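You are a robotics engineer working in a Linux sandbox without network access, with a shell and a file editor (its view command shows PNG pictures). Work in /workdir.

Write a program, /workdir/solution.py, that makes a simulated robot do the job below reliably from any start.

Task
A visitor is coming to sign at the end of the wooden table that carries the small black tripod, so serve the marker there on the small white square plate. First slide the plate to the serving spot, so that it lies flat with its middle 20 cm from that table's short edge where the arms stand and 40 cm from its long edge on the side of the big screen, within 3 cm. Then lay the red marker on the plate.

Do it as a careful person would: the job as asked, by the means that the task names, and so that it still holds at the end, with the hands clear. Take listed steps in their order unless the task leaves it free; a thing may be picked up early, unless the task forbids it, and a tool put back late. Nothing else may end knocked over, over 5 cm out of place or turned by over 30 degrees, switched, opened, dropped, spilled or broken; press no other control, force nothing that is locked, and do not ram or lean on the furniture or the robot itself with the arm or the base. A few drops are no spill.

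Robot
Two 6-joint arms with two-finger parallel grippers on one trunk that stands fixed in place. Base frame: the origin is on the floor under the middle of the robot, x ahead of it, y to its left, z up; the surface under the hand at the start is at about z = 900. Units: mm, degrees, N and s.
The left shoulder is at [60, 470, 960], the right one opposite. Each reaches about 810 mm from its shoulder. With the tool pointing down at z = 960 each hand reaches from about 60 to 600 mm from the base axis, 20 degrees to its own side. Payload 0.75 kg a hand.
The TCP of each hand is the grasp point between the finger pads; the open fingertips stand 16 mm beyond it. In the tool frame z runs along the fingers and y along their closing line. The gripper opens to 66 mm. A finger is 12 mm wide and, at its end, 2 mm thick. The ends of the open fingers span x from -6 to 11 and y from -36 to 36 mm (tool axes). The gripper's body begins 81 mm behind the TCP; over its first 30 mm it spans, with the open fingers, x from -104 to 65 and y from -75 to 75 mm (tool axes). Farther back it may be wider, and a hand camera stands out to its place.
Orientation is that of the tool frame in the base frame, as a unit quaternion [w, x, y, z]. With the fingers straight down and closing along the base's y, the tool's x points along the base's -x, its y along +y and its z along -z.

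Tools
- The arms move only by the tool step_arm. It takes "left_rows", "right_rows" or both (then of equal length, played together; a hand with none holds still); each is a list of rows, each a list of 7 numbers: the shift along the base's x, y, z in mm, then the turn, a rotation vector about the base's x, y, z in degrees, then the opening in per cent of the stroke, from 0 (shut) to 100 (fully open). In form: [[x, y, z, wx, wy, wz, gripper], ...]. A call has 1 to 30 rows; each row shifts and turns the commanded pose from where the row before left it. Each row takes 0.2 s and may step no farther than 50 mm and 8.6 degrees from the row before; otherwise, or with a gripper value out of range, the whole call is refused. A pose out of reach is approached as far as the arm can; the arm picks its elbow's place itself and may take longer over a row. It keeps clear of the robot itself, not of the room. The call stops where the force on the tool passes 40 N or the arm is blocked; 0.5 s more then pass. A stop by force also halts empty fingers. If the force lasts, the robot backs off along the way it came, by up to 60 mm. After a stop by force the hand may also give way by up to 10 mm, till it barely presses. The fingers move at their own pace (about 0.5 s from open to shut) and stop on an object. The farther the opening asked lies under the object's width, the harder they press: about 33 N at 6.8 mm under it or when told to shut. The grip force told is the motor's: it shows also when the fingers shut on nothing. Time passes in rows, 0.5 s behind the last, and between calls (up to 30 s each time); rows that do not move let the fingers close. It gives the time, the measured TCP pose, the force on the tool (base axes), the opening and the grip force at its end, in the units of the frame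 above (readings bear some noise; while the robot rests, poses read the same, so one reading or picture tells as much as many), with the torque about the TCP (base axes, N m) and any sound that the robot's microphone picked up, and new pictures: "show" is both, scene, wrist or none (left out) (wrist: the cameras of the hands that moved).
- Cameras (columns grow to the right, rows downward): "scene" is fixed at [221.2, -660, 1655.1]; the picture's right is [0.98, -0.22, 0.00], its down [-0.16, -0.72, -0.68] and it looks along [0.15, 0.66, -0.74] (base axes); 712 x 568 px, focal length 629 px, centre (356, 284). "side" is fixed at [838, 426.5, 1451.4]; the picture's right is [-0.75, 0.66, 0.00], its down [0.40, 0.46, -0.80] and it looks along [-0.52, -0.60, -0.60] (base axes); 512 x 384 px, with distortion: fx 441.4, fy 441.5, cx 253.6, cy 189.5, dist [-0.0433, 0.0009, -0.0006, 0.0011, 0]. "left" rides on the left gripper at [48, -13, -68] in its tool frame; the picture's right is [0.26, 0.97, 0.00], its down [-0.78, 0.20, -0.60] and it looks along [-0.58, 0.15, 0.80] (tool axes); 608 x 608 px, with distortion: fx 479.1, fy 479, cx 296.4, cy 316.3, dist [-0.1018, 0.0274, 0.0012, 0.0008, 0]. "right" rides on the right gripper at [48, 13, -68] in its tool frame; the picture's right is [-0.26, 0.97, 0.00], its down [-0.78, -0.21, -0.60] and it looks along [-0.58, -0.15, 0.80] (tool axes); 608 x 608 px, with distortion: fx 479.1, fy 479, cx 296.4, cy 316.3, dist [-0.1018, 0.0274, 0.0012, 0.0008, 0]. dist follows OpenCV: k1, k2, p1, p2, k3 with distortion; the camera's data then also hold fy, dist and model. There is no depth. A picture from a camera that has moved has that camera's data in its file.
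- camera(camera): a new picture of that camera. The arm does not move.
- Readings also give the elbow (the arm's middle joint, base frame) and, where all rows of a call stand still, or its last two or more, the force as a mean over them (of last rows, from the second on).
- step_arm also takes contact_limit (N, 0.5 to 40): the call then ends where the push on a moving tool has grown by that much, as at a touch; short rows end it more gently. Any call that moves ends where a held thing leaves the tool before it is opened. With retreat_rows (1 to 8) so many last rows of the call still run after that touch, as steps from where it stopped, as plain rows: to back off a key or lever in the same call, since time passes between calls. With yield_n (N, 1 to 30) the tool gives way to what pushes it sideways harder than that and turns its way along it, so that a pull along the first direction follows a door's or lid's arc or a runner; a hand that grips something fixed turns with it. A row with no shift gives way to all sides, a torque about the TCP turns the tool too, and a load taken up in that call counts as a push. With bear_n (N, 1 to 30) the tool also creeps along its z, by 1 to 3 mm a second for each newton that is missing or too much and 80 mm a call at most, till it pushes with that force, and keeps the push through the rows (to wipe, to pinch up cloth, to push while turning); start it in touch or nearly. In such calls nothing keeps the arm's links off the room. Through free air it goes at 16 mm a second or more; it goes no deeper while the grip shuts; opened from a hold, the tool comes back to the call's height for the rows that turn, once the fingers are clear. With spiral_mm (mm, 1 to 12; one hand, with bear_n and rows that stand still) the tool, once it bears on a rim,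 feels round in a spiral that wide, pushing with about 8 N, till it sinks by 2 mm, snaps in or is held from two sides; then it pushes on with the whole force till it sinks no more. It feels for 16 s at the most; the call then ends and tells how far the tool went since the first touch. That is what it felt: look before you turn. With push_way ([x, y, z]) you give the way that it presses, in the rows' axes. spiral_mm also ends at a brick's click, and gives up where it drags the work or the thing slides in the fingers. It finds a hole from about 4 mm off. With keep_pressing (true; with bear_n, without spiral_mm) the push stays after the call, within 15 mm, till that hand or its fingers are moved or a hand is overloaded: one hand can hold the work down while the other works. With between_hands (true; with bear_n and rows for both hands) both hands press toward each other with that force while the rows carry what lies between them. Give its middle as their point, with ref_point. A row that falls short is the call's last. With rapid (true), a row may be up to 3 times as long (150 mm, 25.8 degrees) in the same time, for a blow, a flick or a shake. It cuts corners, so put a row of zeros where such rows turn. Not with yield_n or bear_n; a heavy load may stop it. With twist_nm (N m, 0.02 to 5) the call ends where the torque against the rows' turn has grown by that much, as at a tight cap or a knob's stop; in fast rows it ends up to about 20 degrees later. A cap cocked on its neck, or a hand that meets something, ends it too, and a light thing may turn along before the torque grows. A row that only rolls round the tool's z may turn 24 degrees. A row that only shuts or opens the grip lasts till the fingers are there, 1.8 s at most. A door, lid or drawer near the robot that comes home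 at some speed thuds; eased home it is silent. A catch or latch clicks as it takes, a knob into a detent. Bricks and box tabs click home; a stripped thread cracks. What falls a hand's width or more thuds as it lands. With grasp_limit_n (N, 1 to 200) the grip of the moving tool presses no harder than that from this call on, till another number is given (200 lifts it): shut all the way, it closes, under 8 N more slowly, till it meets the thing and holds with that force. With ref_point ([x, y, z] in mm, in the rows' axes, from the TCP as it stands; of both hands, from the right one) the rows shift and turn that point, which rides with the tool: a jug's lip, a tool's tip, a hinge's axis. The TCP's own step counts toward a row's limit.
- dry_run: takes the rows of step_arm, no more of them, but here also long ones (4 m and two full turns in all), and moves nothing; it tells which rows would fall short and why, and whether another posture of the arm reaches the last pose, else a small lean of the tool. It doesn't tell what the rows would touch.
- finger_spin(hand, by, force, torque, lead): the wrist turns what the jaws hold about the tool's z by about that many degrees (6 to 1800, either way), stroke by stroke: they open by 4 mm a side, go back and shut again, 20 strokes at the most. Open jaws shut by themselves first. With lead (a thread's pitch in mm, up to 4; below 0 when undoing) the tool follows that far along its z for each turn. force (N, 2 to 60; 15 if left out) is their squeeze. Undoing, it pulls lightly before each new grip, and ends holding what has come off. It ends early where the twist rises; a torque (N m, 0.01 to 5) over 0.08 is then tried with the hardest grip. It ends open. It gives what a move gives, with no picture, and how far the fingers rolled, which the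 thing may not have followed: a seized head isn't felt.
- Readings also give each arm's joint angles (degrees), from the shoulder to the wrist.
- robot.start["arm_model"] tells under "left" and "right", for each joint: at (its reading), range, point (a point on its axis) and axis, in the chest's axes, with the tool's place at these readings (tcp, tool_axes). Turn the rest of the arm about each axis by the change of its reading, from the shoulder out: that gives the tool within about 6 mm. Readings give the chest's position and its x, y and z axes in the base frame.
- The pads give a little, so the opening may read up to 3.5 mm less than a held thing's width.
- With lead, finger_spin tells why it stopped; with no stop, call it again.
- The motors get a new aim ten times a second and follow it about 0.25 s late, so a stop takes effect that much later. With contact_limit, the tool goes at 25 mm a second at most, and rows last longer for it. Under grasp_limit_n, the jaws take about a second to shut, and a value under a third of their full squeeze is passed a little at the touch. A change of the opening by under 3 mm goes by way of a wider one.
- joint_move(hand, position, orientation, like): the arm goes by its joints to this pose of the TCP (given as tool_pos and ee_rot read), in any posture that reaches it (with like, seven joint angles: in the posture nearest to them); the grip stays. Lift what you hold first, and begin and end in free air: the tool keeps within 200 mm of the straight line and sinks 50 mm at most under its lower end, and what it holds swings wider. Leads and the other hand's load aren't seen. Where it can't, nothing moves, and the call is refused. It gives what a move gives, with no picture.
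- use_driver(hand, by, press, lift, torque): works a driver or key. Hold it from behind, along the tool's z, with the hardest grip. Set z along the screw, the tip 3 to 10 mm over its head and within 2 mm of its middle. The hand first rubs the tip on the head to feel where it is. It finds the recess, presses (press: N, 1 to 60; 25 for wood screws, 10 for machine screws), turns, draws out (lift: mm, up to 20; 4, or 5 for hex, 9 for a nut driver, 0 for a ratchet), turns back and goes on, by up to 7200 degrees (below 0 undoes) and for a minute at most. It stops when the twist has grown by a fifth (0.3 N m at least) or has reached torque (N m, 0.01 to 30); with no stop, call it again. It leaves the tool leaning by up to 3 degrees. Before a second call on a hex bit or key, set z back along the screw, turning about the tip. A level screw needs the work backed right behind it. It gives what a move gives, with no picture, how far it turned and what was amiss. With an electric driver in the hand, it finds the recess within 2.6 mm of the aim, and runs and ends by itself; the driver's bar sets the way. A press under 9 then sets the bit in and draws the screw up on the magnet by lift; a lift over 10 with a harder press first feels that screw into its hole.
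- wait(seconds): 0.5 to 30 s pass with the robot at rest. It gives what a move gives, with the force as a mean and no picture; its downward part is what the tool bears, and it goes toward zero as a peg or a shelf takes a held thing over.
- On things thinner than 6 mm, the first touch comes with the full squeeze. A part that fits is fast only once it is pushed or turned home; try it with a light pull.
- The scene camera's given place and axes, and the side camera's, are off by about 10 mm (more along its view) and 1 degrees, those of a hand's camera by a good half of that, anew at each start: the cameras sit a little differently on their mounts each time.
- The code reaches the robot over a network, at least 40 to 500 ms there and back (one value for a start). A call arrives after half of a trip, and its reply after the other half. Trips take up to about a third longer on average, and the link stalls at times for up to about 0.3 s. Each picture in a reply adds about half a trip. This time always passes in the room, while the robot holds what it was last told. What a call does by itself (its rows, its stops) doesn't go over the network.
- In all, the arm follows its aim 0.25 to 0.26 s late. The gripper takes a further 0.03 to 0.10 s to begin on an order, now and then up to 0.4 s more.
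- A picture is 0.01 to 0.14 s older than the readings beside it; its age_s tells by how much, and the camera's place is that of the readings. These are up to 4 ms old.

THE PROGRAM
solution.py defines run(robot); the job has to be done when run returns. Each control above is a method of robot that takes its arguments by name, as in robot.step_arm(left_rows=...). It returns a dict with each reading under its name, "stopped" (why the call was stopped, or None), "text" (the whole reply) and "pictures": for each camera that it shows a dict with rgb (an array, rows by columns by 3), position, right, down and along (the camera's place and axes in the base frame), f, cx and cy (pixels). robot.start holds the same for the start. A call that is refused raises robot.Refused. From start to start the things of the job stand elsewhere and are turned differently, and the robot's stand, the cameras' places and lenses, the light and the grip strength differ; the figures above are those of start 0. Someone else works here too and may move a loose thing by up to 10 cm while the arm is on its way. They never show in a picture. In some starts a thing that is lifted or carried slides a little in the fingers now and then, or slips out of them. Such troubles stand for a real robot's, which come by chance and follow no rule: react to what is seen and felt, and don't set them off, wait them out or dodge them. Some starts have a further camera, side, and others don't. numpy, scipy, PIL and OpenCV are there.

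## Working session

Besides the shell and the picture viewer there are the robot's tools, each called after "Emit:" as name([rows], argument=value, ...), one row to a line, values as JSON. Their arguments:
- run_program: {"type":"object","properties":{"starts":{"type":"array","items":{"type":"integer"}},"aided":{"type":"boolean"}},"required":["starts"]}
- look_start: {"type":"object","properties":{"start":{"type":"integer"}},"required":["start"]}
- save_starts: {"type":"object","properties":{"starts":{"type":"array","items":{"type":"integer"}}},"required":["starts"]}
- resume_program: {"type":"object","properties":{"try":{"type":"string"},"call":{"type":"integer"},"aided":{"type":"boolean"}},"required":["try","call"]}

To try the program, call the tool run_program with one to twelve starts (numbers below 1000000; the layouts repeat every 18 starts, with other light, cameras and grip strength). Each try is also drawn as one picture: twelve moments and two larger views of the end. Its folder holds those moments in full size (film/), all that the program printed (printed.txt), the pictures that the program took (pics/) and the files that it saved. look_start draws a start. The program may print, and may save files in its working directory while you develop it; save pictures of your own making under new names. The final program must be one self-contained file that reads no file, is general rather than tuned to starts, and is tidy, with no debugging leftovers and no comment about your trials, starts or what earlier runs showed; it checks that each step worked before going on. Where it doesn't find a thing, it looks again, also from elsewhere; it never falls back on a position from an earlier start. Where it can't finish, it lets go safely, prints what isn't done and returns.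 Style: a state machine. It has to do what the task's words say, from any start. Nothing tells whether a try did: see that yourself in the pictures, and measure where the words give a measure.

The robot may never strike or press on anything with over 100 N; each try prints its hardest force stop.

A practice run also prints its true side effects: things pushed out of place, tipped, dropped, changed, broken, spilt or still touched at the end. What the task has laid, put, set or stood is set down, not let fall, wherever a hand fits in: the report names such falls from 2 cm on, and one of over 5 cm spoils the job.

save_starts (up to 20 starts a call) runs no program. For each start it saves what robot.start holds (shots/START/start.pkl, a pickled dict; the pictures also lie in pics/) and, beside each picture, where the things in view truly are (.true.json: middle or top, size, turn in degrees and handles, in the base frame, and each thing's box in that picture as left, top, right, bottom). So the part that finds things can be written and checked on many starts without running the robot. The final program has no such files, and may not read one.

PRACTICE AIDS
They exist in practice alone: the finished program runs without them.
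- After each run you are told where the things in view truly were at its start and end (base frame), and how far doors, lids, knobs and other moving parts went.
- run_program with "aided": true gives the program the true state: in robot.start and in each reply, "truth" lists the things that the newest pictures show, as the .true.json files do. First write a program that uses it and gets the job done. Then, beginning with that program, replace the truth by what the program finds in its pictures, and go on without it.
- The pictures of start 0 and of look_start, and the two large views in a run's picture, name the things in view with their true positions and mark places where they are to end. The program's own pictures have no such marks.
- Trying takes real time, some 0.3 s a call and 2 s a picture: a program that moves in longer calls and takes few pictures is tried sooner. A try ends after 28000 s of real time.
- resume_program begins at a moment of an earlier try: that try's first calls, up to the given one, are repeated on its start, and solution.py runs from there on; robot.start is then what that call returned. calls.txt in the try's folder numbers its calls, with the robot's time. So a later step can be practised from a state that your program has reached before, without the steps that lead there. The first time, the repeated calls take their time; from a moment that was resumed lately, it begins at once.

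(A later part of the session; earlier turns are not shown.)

Emit:
run_program(starts=[130,131,132,133,134,135,136,137,138,139,140,141], aided=true)

```text
start 130: the program ran to its end; ended at 123 s after 79 calls; force stops 0; side effects: none; picture: runs/025_start130/film.png
truly, at the start (base frame, mm): coaster with transfer middle [330.0, -175.0, 903.0], turned 73.0 degrees; maple table top top [400.0, -210.0, 900.0], turned -90.0 degrees; red marker middle [606.0, 130.0, 907.0], turned -74.0 degrees; depth camera middle [404.0, 137.0, 919.0], turned -74.0 degrees; marker cap middle [548.0, 113.0, 907.0], turned -74.0 degrees; keypad ent key middle [604.0, 236.0, 921.0], slid to -0.0 (shut 0.0, open 4.0); keypad point key middle [605.0, 255.0, 921.0], slid to -0.0 (shut 0.0, open 4.0); table tripod second leg middle [617.0, -261.0, 940.0], turned to -0.0 degrees (shut 0.0, open 48.0); delivery slip middle [422.0, 422.0, 900.0], its own corners [[379.0, 523.0, 900.0], [405.0, 314.0, 901.0], [465.0, 321.0, 901.0], [439.0, 530.0, 900.0]], 100% lying open; keypad tab key middle [628.0, 235.0, 921.0], slid to -0.0 (shut 0.0, open 4.0); keypad zero key middle [605.0, 284.0, 921.0], slid to -0.0 (shut 0.0, open 4.0); keypad three key middle [628.0, 254.0, 921.0], slid to -0.0 (shut 0.0, open 4.0); keypad two key middle [629.0, 273.0, 921.0], slid to -0.0 (shut 0.0, open 4.0); table tripod first leg middle [669.0, -156.0, 940.0], turned to -0.0 degrees (shut 0.0, open 48.0); table tripod middle [677.0, -225.0, 1007.0], turned -90.0 degrees; keypad sum key middle [651.0, 235.0, 921.0], slid to -0.0 (shut 0.0, open 4.0)
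truly, at the end (base frame, mm): coaster with transfer middle [454.0, -44.0, 903.0], turned 73.0 degrees; maple table top top [400.0, -210.0, 900.0], turned -90.0 degrees; red marker middle [463.0, -40.0, 913.0], turned -142.0 degrees; depth camera middle [404.0, 137.0, 919.0], turned -74.0 degrees; delivery slip middle [422.0, 422.0, 900.0], its own corners [[379.0, 523.0, 900.0], [405.0, 314.0, 901.0], [465.0, 321.0, 901.0], [439.0, 530.0, 900.0]], 100% lying open; wireless keyboard middle [493.0, 470.0, 907.0], turned -87.0 degrees; table tripod second leg middle [617.0, -261.0, 940.0], turned to -0.0 degrees (shut 0.0, open 48.0); keypad zero key middle [605.0, 284.0, 921.0], slid to -0.0 (shut 0.0, open 4.0); keypad point key middle [605.0, 255.0, 921.0], slid to -0.0 (shut 0.0, open 4.0); keypad ent key middle [604.0, 236.0, 921.0], slid to -0.0 (shut 0.0, open 4.0); right key middle [606.0, 318.0, 921.0], slid to -0.0 (shut 0.0, open 4.0); down key middle [607.0, 337.0, 921.0], slid to -0.0 (shut 0.0, open 4.0); left key middle [607.0, 356.0, 921.0], slid to -0.0 (shut 0.0, open 4.0); marker cap middle [427.0, 8.0, 913.0], turned -142.0 degrees; right ctrl key middle [608.0, 387.0, 921.0], slid to -0.0 (shut 0.0, open 4.0); keypad two key middle [629.0, 273.0, 921.0], slid to -0.0 (shut 0.0, open 4.0)
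truly, parts that move: keypad ent key slides from 0 (shut) to 4 (open) mm: -0 at the start, -0 to -0 on the way, -0 at the end; keypad point key slides from 0 (shut) to 4 (open) mm: -0 at the start, -0 to -0 on the way, -0 at the end; table tripod second leg turns from 0 (shut) to 48 (open) degrees: -0 at the start, -0 to -0 on the way, -0 at the end; keypad tab key slides from 0 (shut) to 4 (open) mm: -0 at the start, -0 to -0 on the way, -0 at the end; keypad zero key slides from 0 (shut) to 4 (open) mm: -0 at the start, -0 to -0 on the way, -0 at the end; keypad three key slides from 0 (shut) to 4 (open) mm: -0 at the start, -0 to -0 on the way, -0 at the end; keypad two key slides from 0 (shut) to 4 (open) mm: -0 at the start, -0 to -0 on the way, -0 at the end; table tripod first leg turns from 0 (shut) to 48 (open) degrees: -0 at the start, -0 to -0 on the way, -0 at the end
Done: the plate lies 6 mm from the spot, the marker 11 mm from its middle.

start 131: the program ran to its end; ended at 121 s after 79 calls; force stops 0; side effects: none; picture: runs/025_start131/film.png
truly, at the start (base frame, mm): coaster with transfer middle [508.0, -206.0, 903.0], turned -28.0 degrees; maple table top top [400.0, -210.0, 900.0], turned -90.0 degrees; red marker middle [606.0, 130.0, 907.0], turned -74.0 degrees; depth camera middle [404.0, 137.0, 919.0], turned -74.0 degrees; marker cap middle [548.0, 113.0, 907.0], turned -74.0 degrees; table tripod second leg middle [617.0, -261.0, 940.0], turned to -0.0 degrees (shut 0.0, open 48.0); table tripod middle [677.0, -225.0, 1007.0], turned -90.0 degrees; table tripod first leg middle [669.0, -156.0, 940.0], turned to -0.0 degrees (shut 0.0, open 48.0); keypad ent key middle [604.0, 236.0, 921.0], slid to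 -0.0 (shut 0.0, open 4.0); keypad point key middle [605.0, 255.0, 921.0], slid to -0.0 (shut 0.0, open 4.0); keypad tab key middle [628.0, 235.0, 921.0], slid to -0.0 (shut 0.0, open 4.0); delivery slip middle [422.0, 422.0, 900.0], its own corners [[379.0, 523.0, 900.0], [405.0, 314.0, 901.0], [465.0, 321.0, 901.0], [439.0, 530.0, 900.0]], 100% lying open; keypad zero key middle [605.0, 284.0, 921.0], slid to -0.0 (shut 0.0, open 4.0); keypad three key middle [628.0, 254.0, 921.0], slid to -0.0 (shut 0.0, open 4.0); keypad two key middle [629.0, 273.0, 921.0], slid to -0.0 (shut 0.0, open 4.0); keypad sum key middle [651.0, 235.0, 921.0], slid to -0.0 (shut 0.0, open 4.0)
truly, at the end (base frame, mm): coaster with transfer middle [452.0, -52.0, 903.0], turned -28.0 degrees; maple table top top [400.0, -210.0, 900.0], turned -90.0 degrees; red marker middle [453.0, -63.0, 913.0], turned -153.0 degrees; depth camera middle [404.0, 137.0, 919.0], turned -74.0 degrees; delivery slip middle [422.0, 422.0, 900.0], its own corners [[379.0, 523.0, 900.0], [405.0, 314.0, 901.0], [465.0, 321.0, 901.0], [439.0, 530.0, 900.0]], 100% lying open; wireless keyboard middle [493.0, 470.0, 907.0], turned -87.0 degrees; keypad zero key middle [605.0, 284.0, 921.0], slid to -0.0 (shut 0.0, open 4.0); keypad point key middle [605.0, 255.0, 921.0], slid to -0.0 (shut 0.0, open 4.0); keypad ent key middle [604.0, 236.0, 921.0], slid to -0.0 (shut 0.0, open 4.0); right key middle [606.0, 318.0, 921.0], slid to -0.0 (shut 0.0, open 4.0); table tripod second leg middle [617.0, -261.0, 940.0], turned to -0.0 degrees (shut 0.0, open 48.0); down key middle [607.0, 337.0, 921.0], slid to -0.0 (shut 0.0, open 4.0); left key middle [607.0, 356.0, 921.0], slid to -0.0 (shut 0.0, open 4.0); marker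 cap middle [425.0, -9.0, 913.0], turned -153.0 degrees; right ctrl key middle [608.0, 387.0, 921.0], slid to -0.0 (shut 0.0, open 4.0); keypad two key middle [629.0, 273.0, 921.0], slid to -0.0 (shut 0.0, open 4.0)
truly, parts that move: table tripod second leg turns from 0 (shut) to 48 (open) degrees: -0 at the start, -0 to -0 on the way, -0 at the end; table tripod first leg turns from 0 (shut) to 48 (open) degrees: -0 at the start, -0 to -0 on the way, -0 at the end; keypad ent key slides from 0 (shut) to 4 (open) mm: -0 at the start, -0 to -0 on the way, -0 at the end; keypad point key slides from 0 (shut) to 4 (open) mm: -0 at the start, -0 to -0 on the way, -0 at the end; keypad tab key slides from 0 (shut) to 4 (open) mm: -0 at the start, -0 to -0 on the way, -0 at the end; keypad zero key slides from 0 (shut) to 4 (open) mm: -0 at the start, -0 to -0 on the way, -0 at the end; keypad three key slides from 0 (shut) to 4 (open) mm: -0 at the start, -0 to -0 on the way, -0 at the end; keypad two key slides from 0 (shut) to 4 (open) mm: -0 at the start, -0 to -0 on the way, -0 at the end
Done: the plate lies 4 mm from the spot, the marker 6 mm from its middle.

start 132: the program ran to its end; ended at 129 s after 78 calls; force stops 0; side effects: none; picture: runs/025_start132/film.png
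truly, at the start (base frame, mm): coaster with transfer middle [553.0, -200.0, 903.0], turned -9.0 degrees; maple table top top [450.0, -160.0, 900.0], turned -90.0 degrees; red marker middle [656.0, 180.0, 907.0], turned -74.0 degrees; depth camera middle [454.0, 187.0, 919.0], turned -74.0 degrees; marker cap middle [598.0, 163.0, 907.0], turned -74.0 degrees; delivery slip middle [472.0, 472.0, 900.0], its own corners [[430.0, 572.0, 900.0], [455.0, 364.0, 901.0], [515.0, 371.0, 901.0], [489.0, 580.0, 900.0]], 100% lying open
truly, at the end (base frame, mm): coaster with transfer middle [499.0, 1.0, 903.0], turned -10.0 degrees; maple table top top [450.0, -160.0, 900.0], turned -90.0 degrees; red marker middle [508.0, -12.0, 913.0], turned -137.0 degrees; depth camera middle [454.0, 187.0, 919.0], turned -74.0 degrees; delivery slip middle [472.0, 472.0, 900.0], its own corners [[430.0, 572.0, 900.0], [455.0, 364.0, 901.0], [515.0, 371.0, 901.0], [489.0, 580.0, 900.0]], 100% lying open; marker cap middle [467.0, 33.0, 913.0], turned -137.0 degrees; wireless keyboard middle [543.0, 520.0, 907.0], turned -87.0 degrees; keypad ent key middle [654.0, 286.0, 921.0], slid to -0.0 (shut 0.0, open 4.0); keypad point key middle [655.0, 305.0, 921.0], slid to -0.0 (shut 0.0, open 4.0); keypad zero key middle [655.0, 333.0, 921.0], slid to -0.0 (shut 0.0, open 4.0); right key middle [656.0, 368.0, 921.0], slid to -0.0 (shut 0.0, open 4.0); down key middle [657.0, 387.0, 921.0], slid to -0.0 (shut 0.0, open 4.0); table tripod second leg middle [667.0, -211.0, 940.0], turned to -0.0 degrees (shut 0.0, open 48.0); keypad tab key middle [678.0, 285.0, 921.0], slid to -0.0 (shut 0.0, open 4.0); left key middle [657.0, 406.0, 921.0], slid to -0.0 (shut 0.0, open 4.0); keypad three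 key middle [678.0, 304.0, 921.0], slid to -0.0 (shut 0.0, open 4.0)
truly, parts that move: table tripod second leg turns from 0 (shut) to 48 (open) degrees: -0 at the start, -0 to -0 on the way, -0 at the end; table tripod first leg turns from 0 (shut) to 48 (open) degrees: -0 at the start, -0 to -0 on the way, -0 at the end; keypad ent key slides from 0 (shut) to 4 (open) mm: -0 at the start, -0 to -0 on the way, -0 at the end; keypad point key slides from 0 (shut) to 4 (open) mm: -0 at the start, -0 to -0 on the way, -0 at the end; keypad zero key slides from 0 (shut) to 4 (open) mm: -0 at the start, -0 to -0 on the way, -0 at the end; right key slides from 0 (shut) to 4 (open) mm: -0 at the start, -0 to -0 on the way, -0 at the end; down key slides from 0 (shut) to 4 (open) mm: -0 at the start, -0 to -0 on the way, -0 at the end; keypad tab key slides from 0 (shut) to 4 (open) mm: -0 at the start, -0 to -0 on the way, -0 at the end
Done: the plate lies 3 mm from the spot, the marker 4 mm from its middle.

start 133: the program ran to its end; ended at 188 s after 113 calls; force stops 0; side effects: none; picture: runs/025_start133/film.png
truly, at the start (base frame, mm): coaster with transfer middle [607.0, -216.0, 903.0], turned -21.0 degrees; maple table top top [500.0, -110.0, 900.0], turned -90.0 degrees; red marker middle [706.0, 230.0, 907.0], turned -74.0 degrees; depth camera middle [504.0, 237.0, 919.0], turned -74.0 degrees; marker cap middle [648.0, 213.0, 907.0], turned -74.0 degrees; keypad ent key middle [704.0, 336.0, 921.0], slid to -0.0 (shut 0.0, open 4.0)
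truly, at the end (base frame, mm): coaster with transfer middle [548.0, 46.0, 903.0], turned -20.0 degrees; maple table top top [500.0, -110.0, 900.0], turned -90.0 degrees; red marker middle [563.0, 38.0, 913.0], turned -146.0 degrees; depth camera middle [504.0, 237.0, 919.0], turned -74.0 degrees; marker cap middle [530.0, 88.0, 913.0], turned -146.0 degrees; delivery slip middle [522.0, 522.0, 900.0], its own corners [[479.0, 623.0, 900.0], [505.0, 414.0, 901.0], [565.0, 421.0, 901.0], [539.0, 630.0, 900.0]], 100% lying open; keypad ent key middle [704.0, 336.0, 921.0], slid to -0.0 (shut 0.0, open 4.0); keypad point key middle [705.0, 355.0, 921.0], slid to -0.0 (shut 0.0, open 4.0); keypad zero key middle [705.0, 384.0, 921.0], slid to -0.0 (shut 0.0, open 4.0); wireless keyboard middle [593.0, 570.0, 907.0], turned -87.0 degrees; right key middle [706.0, 418.0, 921.0], slid to -0.0 (shut 0.0, open 4.0); keypad tab key middle [728.0, 335.0, 921.0], slid to -0.0 (shut 0.0, open 4.0); keypad three key middle [728.0, 354.0, 921.0], slid to -0.0 (shut 0.0, open 4.0); down key middle [707.0, 437.0, 921.0], slid to -0.0 (shut 0.0, open 4.0); keypad two key middle [729.0, 373.0, 921.0], slid to -0.0 (shut 0.0, open 4.0); keypad one key middle [729.0, 392.0, 921.0], slid to -0.0 (shut 0.0, open 4.0)
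truly, parts that move: keypad ent key slides from 0 (shut) to 4 (open) mm: -0 at the start, -0 to -0 on the way, -0 at the end; keypad point key slides from 0 (shut) to 4 (open) mm: -0 at the start, -0 to -0 on the way, -0 at the end; keypad zero key slides from 0 (shut) to 4 (open) mm: -0 at the start, -0 to -0 on the way, -0 at the end; right key slides from 0 (shut) to 4 (open) mm: -0 at the start, -0 to -0 on the way, -0 at the end; keypad tab key slides from 0 (shut) to 4 (open) mm: -0 at the start, -0 to -0 on the way, -0 at the end; keypad three key slides from 0 (shut) to 4 (open) mm: -0 at the start, -0 to -0 on the way, -0 at the end; down key slides from 0 (shut) to 4 (open) mm: -0 at the start, -0 to -0 on the way, -0 at the end; keypad two key slides from 0 (shut) to 4 (open) mm: -0 at the start, -0 to -0 on the way, -0 at the end
Done: the plate lies 3 mm from the spot, the marker 10 mm from its middle.

start 134: the program ran to its end; ended at 127 s after 86 calls; force stops 0; side effects: none; picture: runs/025_start134/film.png
truly, at the start (base frame, mm): coaster with transfer middle [566.0, -241.0, 903.0], turned 108.0 degrees; maple table top top [450.0, -160.0, 900.0], turned -90.0 degrees; red marker middle [656.0, 180.0, 907.0], turned -74.0 degrees; depth camera middle [454.0, 187.0, 919.0], turned -74.0 degrees; marker cap middle [598.0, 163.0, 907.0], turned -74.0 degrees
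truly, at the end (base frame, mm): coaster with transfer middle [506.0, -1.0, 903.0], turned 108.0 degrees; maple table top top [450.0, -160.0, 900.0], turned -90.0 degrees; red marker middle [513.0, -17.0, 913.0], turned -128.0 degrees; depth camera middle [454.0, 187.0, 919.0], turned -74.0 degrees; delivery slip middle [472.0, 472.0, 900.0], its own corners [[429.0, 573.0, 900.0], [455.0, 364.0, 901.0], [515.0, 371.0, 901.0], [489.0, 580.0, 900.0]], 100% lying open; marker cap middle [466.0, 21.0, 913.0], turned -128.0 degrees; keypad ent key middle [654.0, 286.0, 921.0], slid to -0.0 (shut 0.0, open 4.0); keypad point key middle [655.0, 305.0, 921.0], slid to -0.0 (shut 0.0, open 4.0); wireless keyboard middle [543.0, 520.0, 907.0], turned -87.0 degrees; keypad zero key middle [655.0, 334.0, 921.0], slid to -0.0 (shut 0.0, open 4.0); right key middle [656.0, 368.0, 921.0], slid to -0.0 (shut 0.0, open 4.0); table tripod second leg middle [667.0, -211.0, 940.0], turned to -0.0 degrees (shut 0.0, open 48.0); down key middle [657.0, 387.0, 921.0], slid to -0.0 (shut 0.0, open 4.0); keypad tab key middle [678.0, 285.0, 921.0], slid to -0.0 (shut 0.0, open 4.0); keypad three key middle [678.0, 304.0, 921.0], slid to -0.0 (shut 0.0, open 4.0); left key middle [657.0, 406.0, 921.0], slid to -0.0 (shut 0.0, open 4.0)
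truly, parts that move: table tripod second leg turns from 0 (shut) to 48 (open) degrees: -0 at the start, -0 to -0 on the way, -0 at the end; table tripod first leg turns from 0 (shut) to 48 (open) degrees: -0 at the start, -0 to -0 on the way, -0 at the end; keypad ent key slides from 0 (shut) to 4 (open) mm: -0 at the start, -0 to -0 on the way, -0 at the end; keypad point key slides from 0 (shut) to 4 (open) mm: -0 at the start, -0 to -0 on the way, -0 at the end; keypad zero key slides from 0 (shut) to 4 (open) mm: -0 at the start, -0 to -0 on the way, -0 at the end; right key slides from 0 (shut) to 4 (open) mm: -0 at the start, -0 to -0 on the way, -0 at the end; down key slides from 0 (shut) to 4 (open) mm: -0 at the start, -0 to -0 on the way, -0 at the end; keypad tab key slides from 0 (shut) to 4 (open) mm: -0 at the start, -0 to -0 on the way, -0 at the end
Done: the plate lies 8 mm from the spot, the marker 8 mm from its middle.

start 135: the program ran to its end; ended at 146 s after 79 calls; force stops 0; side effects: none; picture: runs/025_start135/film.png
truly, at the start (base frame, mm): coaster with transfer middle [476.0, -147.0, 903.0], turned -49.0 degrees; maple table top top [450.0, -160.0, 900.0], turned -90.0 degrees; red marker middle [656.0, 180.0, 907.0], turned -74.0 degrees; depth camera middle [454.0, 187.0, 919.0], turned -74.0 degrees; marker cap middle [598.0, 163.0, 907.0], turned -74.0 degrees; delivery slip middle [472.0, 472.0, 900.0], its own corners [[430.0, 572.0, 900.0], [455.0, 364.0, 901.0], [515.0, 371.0, 901.0], [489.0, 580.0, 900.0]], 100% lying open; keypad ent key middle [654.0, 286.0, 921.0], slid to -0.0 (shut 0.0, open 4.0); keypad point key middle [655.0, 305.0, 921.0], slid to -0.0 (shut 0.0, open 4.0);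 keypad zero key middle [655.0, 333.0, 921.0], slid to -0.0 (shut 0.0, open 4.0); keypad tab key middle [678.0, 285.0, 921.0], slid to -0.0 (shut 0.0, open 4.0); keypad three key middle [678.0, 304.0, 921.0], slid to -0.0 (shut 0.0, open 4.0); right key middle [656.0, 368.0, 921.0], slid to -0.0 (shut 0.0, open 4.0); keypad two key middle [679.0, 323.0, 921.0], slid to -0.0 (shut 0.0, open 4.0)
truly, at the end (base frame, mm): coaster with transfer middle [495.0, -9.0, 903.0], turned -49.0 degrees; maple table top top [450.0, -160.0, 900.0], turned -90.0 degrees; red marker middle [508.0, -27.0, 913.0], turned -122.0 degrees; depth camera middle [454.0, 187.0, 919.0], turned -74.0 degrees; delivery slip middle [472.0, 472.0, 900.0], its own corners [[430.0, 572.0, 900.0], [455.0, 364.0, 901.0], [515.0, 371.0, 901.0], [489.0, 580.0, 900.0]], 100% lying open; marker cap middle [457.0, 5.0, 913.0], turned -122.0 degrees; keypad ent key middle [654.0, 286.0, 921.0], slid to -0.0 (shut 0.0, open 4.0); keypad point key middle [655.0, 305.0, 921.0], slid to -0.0 (shut 0.0, open 4.0); wireless keyboard middle [543.0, 520.0, 907.0], turned -87.0 degrees; keypad zero key middle [655.0, 333.0, 921.0], slid to -0.0 (shut 0.0, open 4.0); right key middle [656.0, 368.0, 921.0], slid to -0.0 (shut 0.0, open 4.0); down key middle [657.0, 387.0, 921.0], slid to -0.0 (shut 0.0, open 4.0); keypad tab key middle [678.0, 285.0, 921.0], slid to -0.0 (shut 0.0, open 4.0); keypad three key middle [678.0, 304.0, 921.0], slid to -0.0 (shut 0.0, open 4.0); left key middle [657.0, 406.0, 921.0], slid to -0.0 (shut 0.0, open 4.0); keypad two key middle [679.0, 323.0, 921.0], slid to -0.0 (shut 0.0, open 4.0)
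truly, parts that move: keypad ent key slides from 0 (shut) to 4 (open) mm: -0 at the start, -0 to -0 on the way, -0 at the end; keypad point key slides from 0 (shut) to 4 (open) mm: -0 at the start, -0 to -0 on the way, -0 at the end; keypad zero key slides from 0 (shut) to 4 (open) mm: -0 at the start, -0 to -0 on the way, -0 at the end; keypad tab key slides from 0 (shut) to 4 (open) mm: -0 at the start, -0 to -0 on the way, -0 at the end; keypad three key slides from 0 (shut) to 4 (open) mm: -0 at the start, -0 to -0 on the way, -0 at the end; right key slides from 0 (shut) to 4 (open) mm: -0 at the start, -0 to -0 on the way, -0 at the end; keypad two key slides from 0 (shut) to 4 (open) mm: -0 at the start, -0 to -0 on the way, -0 at the end; table tripod second leg turns from 0 (shut) to 48 (open) degrees: -0 at the start, -0 to -0 on the way, -0 at the end
Done: the plate lies 8 mm from the spot, the marker 15 mm from its middle.

start 136: the program ran to its end; ended at 140 s after 79 calls; force stops 0; side effects: none; picture: runs/025_start136/film.png
truly, at the start (base frame, mm): coaster with transfer middle [402.0, -210.0, 903.0], turned -136.0 degrees; maple table top top [400.0, -110.0, 900.0], turned -90.0 degrees; red marker middle [606.0, 230.0, 907.0], turned -74.0 degrees; depth camera middle [404.0, 237.0, 919.0], turned -74.0 degrees; marker cap middle [548.0, 213.0, 907.0], turned -74.0 degrees; keypad ent key middle [604.0, 336.0, 921.0], slid to -0.0 (shut 0.0, open 4.0); keypad point key middle [605.0, 355.0, 921.0], slid to -0.0 (shut 0.0, open 4.0); table tripod second leg middle [617.0, -161.0, 940.0], turned to -0.0 degrees (shut 0.0, open 48.0); keypad tab key middle [628.0, 335.0, 921.0], slid to -0.0 (shut 0.0, open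 4.0); keypad zero key middle [605.0, 384.0, 921.0], slid to -0.0 (shut 0.0, open 4.0); keypad three key middle [628.0, 354.0, 921.0], slid to -0.0 (shut 0.0, open 4.0); delivery slip middle [422.0, 522.0, 900.0], its own corners [[379.0, 623.0, 900.0], [405.0, 414.0, 901.0], [465.0, 421.0, 901.0], [439.0, 630.0, 900.0]], 100% lying open; keypad two key middle [629.0, 373.0, 921.0], slid to -0.0 (shut 0.0, open 4.0); keypad sum key middle [651.0, 335.0, 921.0], slid to -0.0 (shut 0.0, open 4.0); table tripod middle [677.0, -125.0, 1007.0], turned -90.0 degrees; right key middle [606.0, 418.0, 921.0], slid to -0.0 (shut 0.0, open 4.0)
truly, at the end (base frame, mm): coaster with transfer middle [448.0, 46.0, 903.0], turned -136.0 degrees; maple table top top [400.0, -110.0, 900.0], turned -90.0 degrees; red marker middle [446.0, 27.0, 913.0], turned -157.0 degrees; depth camera middle [404.0, 237.0, 919.0], turned -74.0 degrees; marker cap middle [423.0, 83.0, 913.0], turned -157.0 degrees; delivery slip middle [422.0, 522.0, 900.0], its own corners [[379.0, 623.0, 900.0], [405.0, 414.0, 901.0], [465.0, 421.0, 901.0], [439.0, 630.0, 900.0]], 100% lying open; keypad ent key middle [604.0, 336.0, 921.0], slid to -0.0 (shut 0.0, open 4.0); keypad point key middle [605.0, 355.0, 921.0], slid to -0.0 (shut 0.0, open 4.0); keypad zero key middle [605.0, 384.0, 921.0], slid to -0.0 (shut 0.0, open 4.0); keypad tab key middle [628.0, 335.0, 921.0], slid to -0.0 (shut 0.0, open 4.0); keypad three key middle [628.0, 354.0, 921.0], slid to -0.0 (shut 0.0, open 4.0); right key middle [606.0, 418.0, 921.0], slid to -0.0 (shut 0.0, open 4.0); keypad two key middle [629.0, 373.0, 921.0], slid to -0.0 (shut 0.0, open 4.0); table tripod second leg middle [617.0, -161.0, 940.0], turned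 to -0.0 degrees (shut 0.0, open 48.0); down key middle [607.0, 437.0, 921.0], slid to -0.0 (shut 0.0, open 4.0); keypad one key middle [629.0, 392.0, 921.0], slid to -0.0 (shut 0.0, open 4.0)
truly, parts that move: keypad ent key slides from 0 (shut) to 4 (open) mm: -0 at the start, -0 to -0 on the way, -0 at the end; keypad point key slides from 0 (shut) to 4 (open) mm: -0 at the start, -0 to -0 on the way, -0 at the end; table tripod second leg turns from 0 (shut) to 48 (open) degrees: -0 at the start, -0 to -0 on the way, -0 at the end; keypad tab key slides from 0 (shut) to 4 (open) mm: -0 at the start, -0 to -0 on the way, -0 at the end; keypad zero key slides from 0 (shut) to 4 (open) mm: -0 at the start, -0 to -0 on the way, -0 at the end; keypad three key slides from 0 (shut) to 4 (open) mm: -0 at the start, -0 to -0 on the way, -0 at the end; keypad two key slides from 0 (shut) to 4 (open) mm: -0 at the start, -0 to -0 on the way, -0 at the end; keypad sum key slides from 0 (shut) to 4 (open) mm: -0 at the start, -0 to -0 on the way, -0 at the end
Done: the plate lies 5 mm from the spot, the marker 11 mm from its middle.

start 137: the program ran to its end; ended at 151 s after 79 calls; force stops 0; side effects: none; picture: runs/025_start137/film.png
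truly, at the start (base frame, mm): coaster with transfer middle [515.0, -254.0, 903.0], turned -38.0 degrees; maple table top top [500.0, -210.0, 900.0], turned -90.0 degrees; red marker middle [706.0, 130.0, 907.0], turned -74.0 degrees; depth camera middle [504.0, 137.0, 919.0], turned -74.0 degrees; marker cap middle [648.0, 113.0, 907.0], turned -74.0 degrees; table tripod second leg middle [717.0, -261.0, 940.0], turned to -0.0 degrees (shut 0.0, open 48.0); delivery slip middle [522.0, 422.0, 900.0], its own corners [[480.0, 522.0, 900.0], [505.0, 314.0, 901.0], [565.0, 321.0, 901.0], [539.0, 530.0, 900.0]], 100% lying open
truly, at the end (base frame, mm): coaster with transfer middle [553.0, -53.0, 903.0], turned -39.0 degrees; maple table top top [500.0, -210.0, 900.0], turned -90.0 degrees; red marker middle [558.0, -66.0, 913.0], turned -136.0 degrees; depth camera middle [504.0, 137.0, 919.0], turned -74.0 degrees; delivery slip middle [522.0, 422.0, 900.0], its own corners [[480.0, 522.0, 900.0], [505.0, 314.0, 901.0], [565.0, 321.0, 901.0], [539.0, 530.0, 900.0]], 100% lying open; marker cap middle [516.0, -22.0, 913.0], turned -136.0 degrees; wireless keyboard middle [593.0, 470.0, 907.0], turned -87.0 degrees; keypad zero key middle [705.0, 283.0, 921.0], slid to -0.0 (shut 0.0, open 4.0); keypad point key middle [705.0, 255.0, 921.0], slid to -0.0 (shut 0.0, open 4.0); keypad ent key middle [704.0, 236.0, 921.0], slid to -0.0 (shut 0.0, open 4.0); right key middle [706.0, 318.0, 921.0], slid to -0.0 (shut 0.0, open 4.0); down key middle [707.0, 337.0, 921.0], slid to -0.0 (shut 0.0, open 4.0); table tripod second leg middle [717.0, -261.0, 940.0], turned to -0.0 degrees (shut 0.0, open 48.0); left key middle [707.0, 356.0, 921.0], slid to -0.0 (shut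 0.0, open 4.0); right ctrl key middle [708.0, 387.0, 921.0], slid to -0.0 (shut 0.0, open 4.0); keypad two key middle [729.0, 273.0, 921.0], slid to -0.0 (shut 0.0, open 4.0)
truly, parts that move: table tripod second leg turns from 0 (shut) to 48 (open) degrees: -0 at the start, -0 to -0 on the way, -0 at the end; keypad zero key slides from 0 (shut) to 4 (open) mm: -0 at the start, -0 to -0 on the way, -0 at the end; keypad point key slides from 0 (shut) to 4 (open) mm: -0 at the start, -0 to -0 on the way, -0 at the end; keypad ent key slides from 0 (shut) to 4 (open) mm: -0 at the start, -0 to -0 on the way, -0 at the end; right key slides from 0 (shut) to 4 (open) mm: -0 at the start, -0 to -0 on the way, -0 at the end; down key slides from 0 (shut) to 4 (open) mm: -0 at the start, -0 to -0 on the way, -0 at the end; left key slides from 0 (shut) to 4 (open) mm: -0 at the start, -0 to -0 on the way, -0 at the end; right ctrl key slides from 0 (shut) to 4 (open) mm: -0 at the start, -0 to -0 on the way, -0 at the end
Done: the plate lies 3 mm from the spot, the marker 6 mm from its middle.

start 138: the program ran to its end; ended at 142 s after 89 calls; force stops 0; side effects: none; picture: runs/025_start138/film.png
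truly, at the start (base frame, mm): coaster with transfer middle [514.0, -124.0, 903.0], turned 128.0 degrees; maple table top top [400.0, -210.0, 900.0], turned -90.0 degrees; red marker middle [606.0, 130.0, 907.0], turned -74.0 degrees; depth camera middle [404.0, 137.0, 919.0], turned -74.0 degrees; marker cap middle [548.0, 113.0, 907.0], turned -74.0 degrees; delivery slip middle [422.0, 422.0, 900.0], its own corners [[380.0, 522.0, 900.0], [405.0, 314.0, 901.0], [465.0, 321.0, 901.0], [439.0, 530.0, 900.0]], 100% lying open; keypad ent key middle [604.0, 236.0, 921.0], slid to -0.0 (shut 0.0, open 4.0); keypad point key middle [605.0, 255.0, 921.0], slid to -0.0 (shut 0.0, open 4.0); keypad zero key middle [605.0, 283.0, 921.0], slid to -0.0 (shut 0.0, open 4.0); keypad tab key middle [628.0, 235.0, 921.0], slid to -0.0 (shut 0.0, open 4.0); keypad three key middle [628.0, 254.0, 921.0], slid to -0.0 (shut 0.0, open 4.0); right key middle [606.0, 318.0, 921.0], slid to -0.0 (shut 0.0, open 4.0); keypad two key middle [629.0, 273.0, 921.0], slid to -0.0 (shut 0.0, open 4.0); keypad one key middle [629.0, 292.0, 921.0], slid to -0.0 (shut 0.0, open 4.0); down key middle [607.0, 337.0, 921.0], slid to -0.0 (shut 0.0, open 4.0); keypad sum key middle [651.0, 235.0, 921.0], slid to -0.0 (shut 0.0, open 4.0)
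truly, at the end (base frame, mm): coaster with transfer middle [446.0, -53.0, 903.0], turned 127.0 degrees; maple table top top [400.0, -210.0, 900.0], turned -90.0 degrees; red marker middle [460.0, -65.0, 913.0], turned -124.0 degrees; depth camera middle [404.0, 137.0, 919.0], turned -74.0 degrees; delivery slip middle [422.0, 422.0, 900.0], its own corners [[380.0, 522.0, 900.0], [405.0, 314.0, 901.0], [465.0, 321.0, 901.0], [439.0, 530.0, 900.0]], 100% lying open; wireless keyboard middle [493.0, 470.0, 907.0], turned -87.0 degrees; keypad zero key middle [605.0, 283.0, 921.0], slid to -0.0 (shut 0.0, open 4.0); keypad point key middle [605.0, 255.0, 921.0], slid to -0.0 (shut 0.0, open 4.0); marker cap middle [410.0, -31.0, 913.0], turned -124.0 degrees; right key middle [606.0, 318.0, 921.0], slid to -0.0 (shut 0.0, open 4.0); keypad ent key middle [604.0, 236.0, 921.0], slid to -0.0 (shut 0.0, open 4.0); table tripod second leg middle [617.0, -261.0, 940.0], turned to -0.0 degrees (shut 0.0, open 48.0); right ctrl key middle [608.0, 387.0, 921.0], slid to -0.0 (shut 0.0, open 4.0); keypad two key middle [629.0, 273.0, 921.0], slid to -0.0 (shut 0.0, open 4.0); keypad one key middle [629.0, 292.0, 921.0], slid to -0.0 (shut 0.0, open 4.0); keypad three key middle [628.0, 254.0, 921.0], slid to -0.0 (shut 0.0, open 4.0)
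truly, parts that move: keypad ent key slides from 0 (shut) to 4 (open) mm: -0 at the start, -0 to -0 on the way, -0 at the end; keypad point key slides from 0 (shut) to 4 (open) mm: -0 at the start, -0 to -0 on the way, -0 at the end; keypad zero key slides from 0 (shut) to 4 (open) mm: -0 at the start, -0 to -0 on the way, -0 at the end; keypad tab key slides from 0 (shut) to 4 (open) mm: -0 at the start, -0 to -0 on the way, -0 at the end; keypad three key slides from 0 (shut) to 4 (open) mm: -0 at the start, -0 to -0 on the way, -0 at the end; right key slides from 0 (shut) to 4 (open) mm: -0 at the start, -0 to -0 on the way, -0 at the end; keypad two key slides from 0 (shut) to 4 (open) mm: -0 at the start, -0 to -0 on the way, -0 at the end; keypad one key slides from 0 (shut) to 4 (open) mm: -0 at the start, -0 to -0 on the way, -0 at the end
Done: the plate lies 4 mm from the spot, the marker 7 mm from its middle.

start 139: the program ran to its end; ended at 187 s after 129 calls; force stops 0; side effects: none; picture: runs/025_start139/film.png
truly, at the start (base frame, mm): coaster with transfer middle [492.0, -172.0, 903.0], turned 149.0 degrees; maple table top top [450.0, -160.0, 900.0], turned -90.0 degrees; red marker middle [656.0, 180.0, 907.0], turned -74.0 degrees; depth camera middle [454.0, 187.0, 919.0], turned -74.0 degrees; marker cap middle [598.0, 163.0, 907.0], turned -74.0 degrees; table tripod second leg middle [667.0, -211.0, 940.0], turned to -0.0 degrees (shut 0.0, open 48.0); delivery slip middle [472.0, 472.0, 900.0], its own corners [[429.0, 573.0, 900.0], [455.0, 364.0, 901.0], [515.0, 371.0, 901.0], [489.0, 580.0, 900.0]], 100% lying open; keypad ent key middle [654.0, 286.0, 921.0], slid to -0.0 (shut 0.0, open 4.0);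 keypad point key middle [655.0, 305.0, 921.0], slid to -0.0 (shut 0.0, open 4.0); keypad zero key middle [655.0, 334.0, 921.0], slid to -0.0 (shut 0.0, open 4.0); keypad tab key middle [678.0, 285.0, 921.0], slid to -0.0 (shut 0.0, open 4.0); keypad three key middle [678.0, 304.0, 921.0], slid to -0.0 (shut 0.0, open 4.0); table tripod middle [727.0, -175.0, 1007.0], turned -90.0 degrees; keypad two key middle [679.0, 323.0, 921.0], slid to -0.0 (shut 0.0, open 4.0); right key middle [656.0, 368.0, 921.0], slid to -0.0 (shut 0.0, open 4.0); keypad sum key middle [701.0, 285.0, 921.0], slid to -0.0 (shut 0.0, open 4.0)
truly, at the end (base frame, mm): coaster with transfer middle [482.0, -5.0, 903.0], turned 143.0 degrees; maple table top top [450.0, -160.0, 900.0], turned -90.0 degrees; red marker middle [492.0, -12.0, 913.0], turned -161.0 degrees; depth camera middle [454.0, 187.0, 919.0], turned -74.0 degrees; delivery slip middle [472.0, 472.0, 900.0], its own corners [[429.0, 573.0, 900.0], [455.0, 364.0, 901.0], [515.0, 371.0, 901.0], [489.0, 580.0, 900.0]], 100% lying open; marker cap middle [472.0, 46.0, 913.0], turned -161.0 degrees; keypad ent key middle [654.0, 286.0, 921.0], slid to -0.0 (shut 0.0, open 4.0); wireless keyboard middle [543.0, 520.0, 907.0], turned -87.0 degrees; keypad point key middle [655.0, 305.0, 921.0], slid to -0.0 (shut 0.0, open 4.0); keypad zero key middle [655.0, 334.0, 921.0], slid to -0.0 (shut 0.0, open 4.0); right key middle [656.0, 368.0, 921.0], slid to -0.0 (shut 0.0, open 4.0); down key middle [657.0, 387.0, 921.0], slid to -0.0 (shut 0.0, open 4.0); table tripod second leg middle [667.0, -211.0, 940.0], turned to -0.0 degrees (shut 0.0, open 48.0); keypad tab key middle [678.0, 285.0, 921.0], slid to -0.0 (shut 0.0, open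 4.0); keypad three key middle [678.0, 304.0, 921.0], slid to -0.0 (shut 0.0, open 4.0); left key middle [657.0, 406.0, 921.0], slid to -0.0 (shut 0.0, open 4.0)
truly, parts that move: table tripod second leg turns from 0 (shut) to 48 (open) degrees: -0 at the start, -0 to -0 on the way, -0 at the end; keypad ent key slides from 0 (shut) to 4 (open) mm: -0 at the start, -0 to -0 on the way, -0 at the end; keypad point key slides from 0 (shut) to 4 (open) mm: -0 at the start, -0 to -0 on the way, -0 at the end; keypad zero key slides from 0 (shut) to 4 (open) mm: -0 at the start, -0 to -0 on the way, -0 at the end; keypad tab key slides from 0 (shut) to 4 (open) mm: -0 at the start, -0 to -0 on the way, -0 at the end; keypad three key slides from 0 (shut) to 4 (open) mm: -0 at the start, -0 to -0 on the way, -0 at the end; keypad two key slides from 0 (shut) to 4 (open) mm: -0 at the start, -0 to -0 on the way, -0 at the end; right key slides from 0 (shut) to 4 (open) mm: -0 at the start, -0 to -0 on the way, -0 at the end
Done: the plate lies 19 mm from the spot, the marker 7 mm from its middle.

start 140: the program ran to its end; ended at 153 s after 76 calls; force stops 0; side effects: none; picture: runs/025_start140/film.png
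truly, at the start (base frame, mm): coaster with transfer middle [436.0, -168.0, 903.0], turned 142.0 degrees; maple table top top [400.0, -210.0, 900.0], turned -90.0 degrees; red marker middle [606.0, 130.0, 907.0], turned -74.0 degrees; depth camera middle [404.0, 137.0, 919.0], turned -74.0 degrees; marker cap middle [548.0, 113.0, 907.0], turned -74.0 degrees; table tripod second leg middle [617.0, -261.0, 940.0], turned to -0.0 degrees (shut 0.0, open 48.0); table tripod middle [677.0, -225.0, 1007.0], turned -90.0 degrees; table tripod first leg middle [668.0, -156.0, 940.0], turned to -0.0 degrees (shut 0.0, open 48.0); delivery slip middle [422.0, 422.0, 900.0], its own corners [[380.0, 522.0, 900.0], [405.0, 314.0, 901.0], [465.0, 321.0, 901.0], [439.0, 530.0, 900.0]], 100% lying open; keypad ent key middle [604.0, 236.0, 921.0], slid to -0.0 (shut 0.0, open 4.0); keypad point key middle [605.0, 255.0, 921.0], slid to -0.0 (shut 0.0, open 4.0); keypad zero key middle [605.0, 283.0, 921.0], slid to -0.0 (shut 0.0, open 4.0); keypad tab key middle [628.0, 235.0, 921.0], slid to -0.0 (shut 0.0, open 4.0); keypad three key middle [628.0, 254.0, 921.0], slid to -0.0 (shut 0.0, open 4.0); keypad two key middle [629.0, 273.0, 921.0], slid to -0.0 (shut 0.0, open 4.0); right key middle [606.0, 318.0, 921.0], slid to -0.0 (shut 0.0, open 4.0)
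truly, at the end (base frame, mm): coaster with transfer middle [447.0, -53.0, 903.0], turned 143.0 degrees; maple table top top [400.0, -210.0, 900.0], turned -90.0 degrees; red marker middle [450.0, -65.0, 913.0], turned -157.0 degrees; depth camera middle [404.0, 137.0, 919.0], turned -74.0 degrees; delivery slip middle [422.0, 422.0, 900.0], its own corners [[380.0, 522.0, 900.0], [405.0, 314.0, 901.0], [465.0, 321.0, 901.0], [439.0, 530.0, 900.0]], 100% lying open; wireless keyboard middle [493.0, 470.0, 907.0], turned -87.0 degrees; keypad zero key middle [605.0, 283.0, 921.0], slid to -0.0 (shut 0.0, open 4.0); keypad point key middle [605.0, 255.0, 921.0], slid to -0.0 (shut 0.0, open 4.0); keypad ent key middle [604.0, 236.0, 921.0], slid to -0.0 (shut 0.0, open 4.0); right key middle [606.0, 318.0, 921.0], slid to -0.0 (shut 0.0, open 4.0); down key middle [607.0, 337.0, 921.0], slid to -0.0 (shut 0.0, open 4.0); table tripod second leg middle [617.0, -261.0, 940.0], turned to -0.0 degrees (shut 0.0, open 48.0); left key middle [607.0, 356.0, 921.0], slid to -0.0 (shut 0.0, open 4.0); right ctrl key middle [608.0, 387.0, 921.0], slid to -0.0 (shut 0.0, open 4.0); keypad two key middle [629.0, 273.0, 921.0], slid to -0.0 (shut 0.0, open 4.0); keypad three key middle [628.0, 254.0, 921.0], slid to -0.0 (shut 0.0, open 4.0)
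truly, parts that move: table tripod second leg turns from 0 (shut) to 48 (open) degrees: -0 at the start, -0 to -0 on the way, -0 at the end; table tripod first leg turns from 0 (shut) to 48 (open) degrees: -0 at the start, -0 to -0 on the way, -0 at the end; keypad ent key slides from 0 (shut) to 4 (open) mm: -0 at the start, -0 to -0 on the way, -0 at the end; keypad point key slides from 0 (shut) to 4 (open) mm: -0 at the start, -0 to -0 on the way, -0 at the end; keypad zero key slides from 0 (shut) to 4 (open) mm: -0 at the start, -0 to -0 on the way, -0 at the end; keypad tab key slides from 0 (shut) to 4 (open) mm: -0 at the start, -0 to -0 on the way, -0 at the end; keypad three key slides from 0 (shut) to 4 (open) mm: -0 at the start, -0 to -0 on the way, -0 at the end; keypad two key slides from 0 (shut) to 4 (open) mm: -0 at the start, -0 to -0 on the way, -0 at the end
Done: the plate lies 3 mm from the spot, the marker 5 mm from its middle.

start 141: the program ran to its end; ended at 129 s after 80 calls; force stops 0; side effects: none; picture: runs/025_start141/film.png
truly, at the start (base frame, mm): coaster with transfer middle [449.0, -234.0, 903.0], turned 47.0 degrees; maple table top top [450.0, -160.0, 900.0], turned -90.0 degrees; red marker middle [656.0, 180.0, 907.0], turned -74.0 degrees; depth camera middle [454.0, 187.0, 919.0], turned -74.0 degrees; marker cap middle [598.0, 163.0, 907.0], turned -74.0 degrees; keypad ent key middle [654.0, 286.0, 921.0], slid to -0.0 (shut 0.0, open 4.0); delivery slip middle [472.0, 472.0, 900.0], its own corners [[429.0, 573.0, 900.0], [455.0, 364.0, 901.0], [515.0, 371.0, 901.0], [489.0, 580.0, 900.0]], 100% lying open
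truly, at the end (base frame, mm): coaster with transfer middle [489.0, -1.0, 903.0], turned 48.0 degrees; maple table top top [450.0, -160.0, 900.0], turned -90.0 degrees; red marker middle [493.0, -16.0, 913.0], turned -165.0 degrees; depth camera middle [454.0, 187.0, 919.0], turned -74.0 degrees; delivery slip middle [472.0, 472.0, 900.0], its own corners [[429.0, 573.0, 900.0], [455.0, 364.0, 901.0], [515.0, 371.0, 901.0], [489.0, 580.0, 900.0]], 100% lying open; marker cap middle [478.0, 42.0, 913.0], turned -165.0 degrees; keypad ent key middle [654.0, 286.0, 921.0], slid to -0.0 (shut 0.0, open 4.0); keypad point key middle [655.0, 305.0, 921.0], slid to -0.0 (shut 0.0, open 4.0); wireless keyboard middle [543.0, 520.0, 907.0], turned -87.0 degrees; keypad zero key middle [655.0, 334.0, 921.0], slid to -0.0 (shut 0.0, open 4.0); right key middle [656.0, 368.0, 921.0], slid to -0.0 (shut 0.0, open 4.0); down key middle [657.0, 387.0, 921.0], slid to -0.0 (shut 0.0, open 4.0); table tripod second leg middle [667.0, -211.0, 940.0], turned to -0.0 degrees (shut 0.0, open 48.0); keypad tab key middle [678.0, 285.0, 921.0], slid to -0.0 (shut 0.0, open 4.0); keypad three key middle [678.0, 304.0, 921.0], slid to -0.0 (shut 0.0, open 4.0); left key middle [657.0, 406.0, 921.0], slid to -0.0 (shut 0.0, open 4.0)
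truly, parts that move: keypad ent key slides from 0 (shut) to 4 (open) mm: -0 at the start, -0 to -0 on the way, -0 at the end; keypad point key slides from 0 (shut) to 4 (open) mm: -0 at the start, -0 to -0 on the way, -0 at the end; keypad zero key slides from 0 (shut) to 4 (open) mm: -0 at the start, -0 to -0 on the way, -0 at the end; right key slides from 0 (shut) to 4 (open) mm: -0 at the start, -0 to -0 on the way, -0 at the end; down key slides from 0 (shut) to 4 (open) mm: -0 at the start, -0 to -0 on the way, -0 at the end; keypad tab key slides from 0 (shut) to 4 (open) mm: -0 at the start, -0 to -0 on the way, -0 at the end; keypad three key slides from 0 (shut) to 4 (open) mm: -0 at the start, -0 to -0 on the way, -0 at the end; left key slides from 0 (shut) to 4 (open) mm: -0 at the start, -0 to -0 on the way, -0 at the end
Done: the plate lies 8 mm from the spot, the marker 7 mm from its middle.
```

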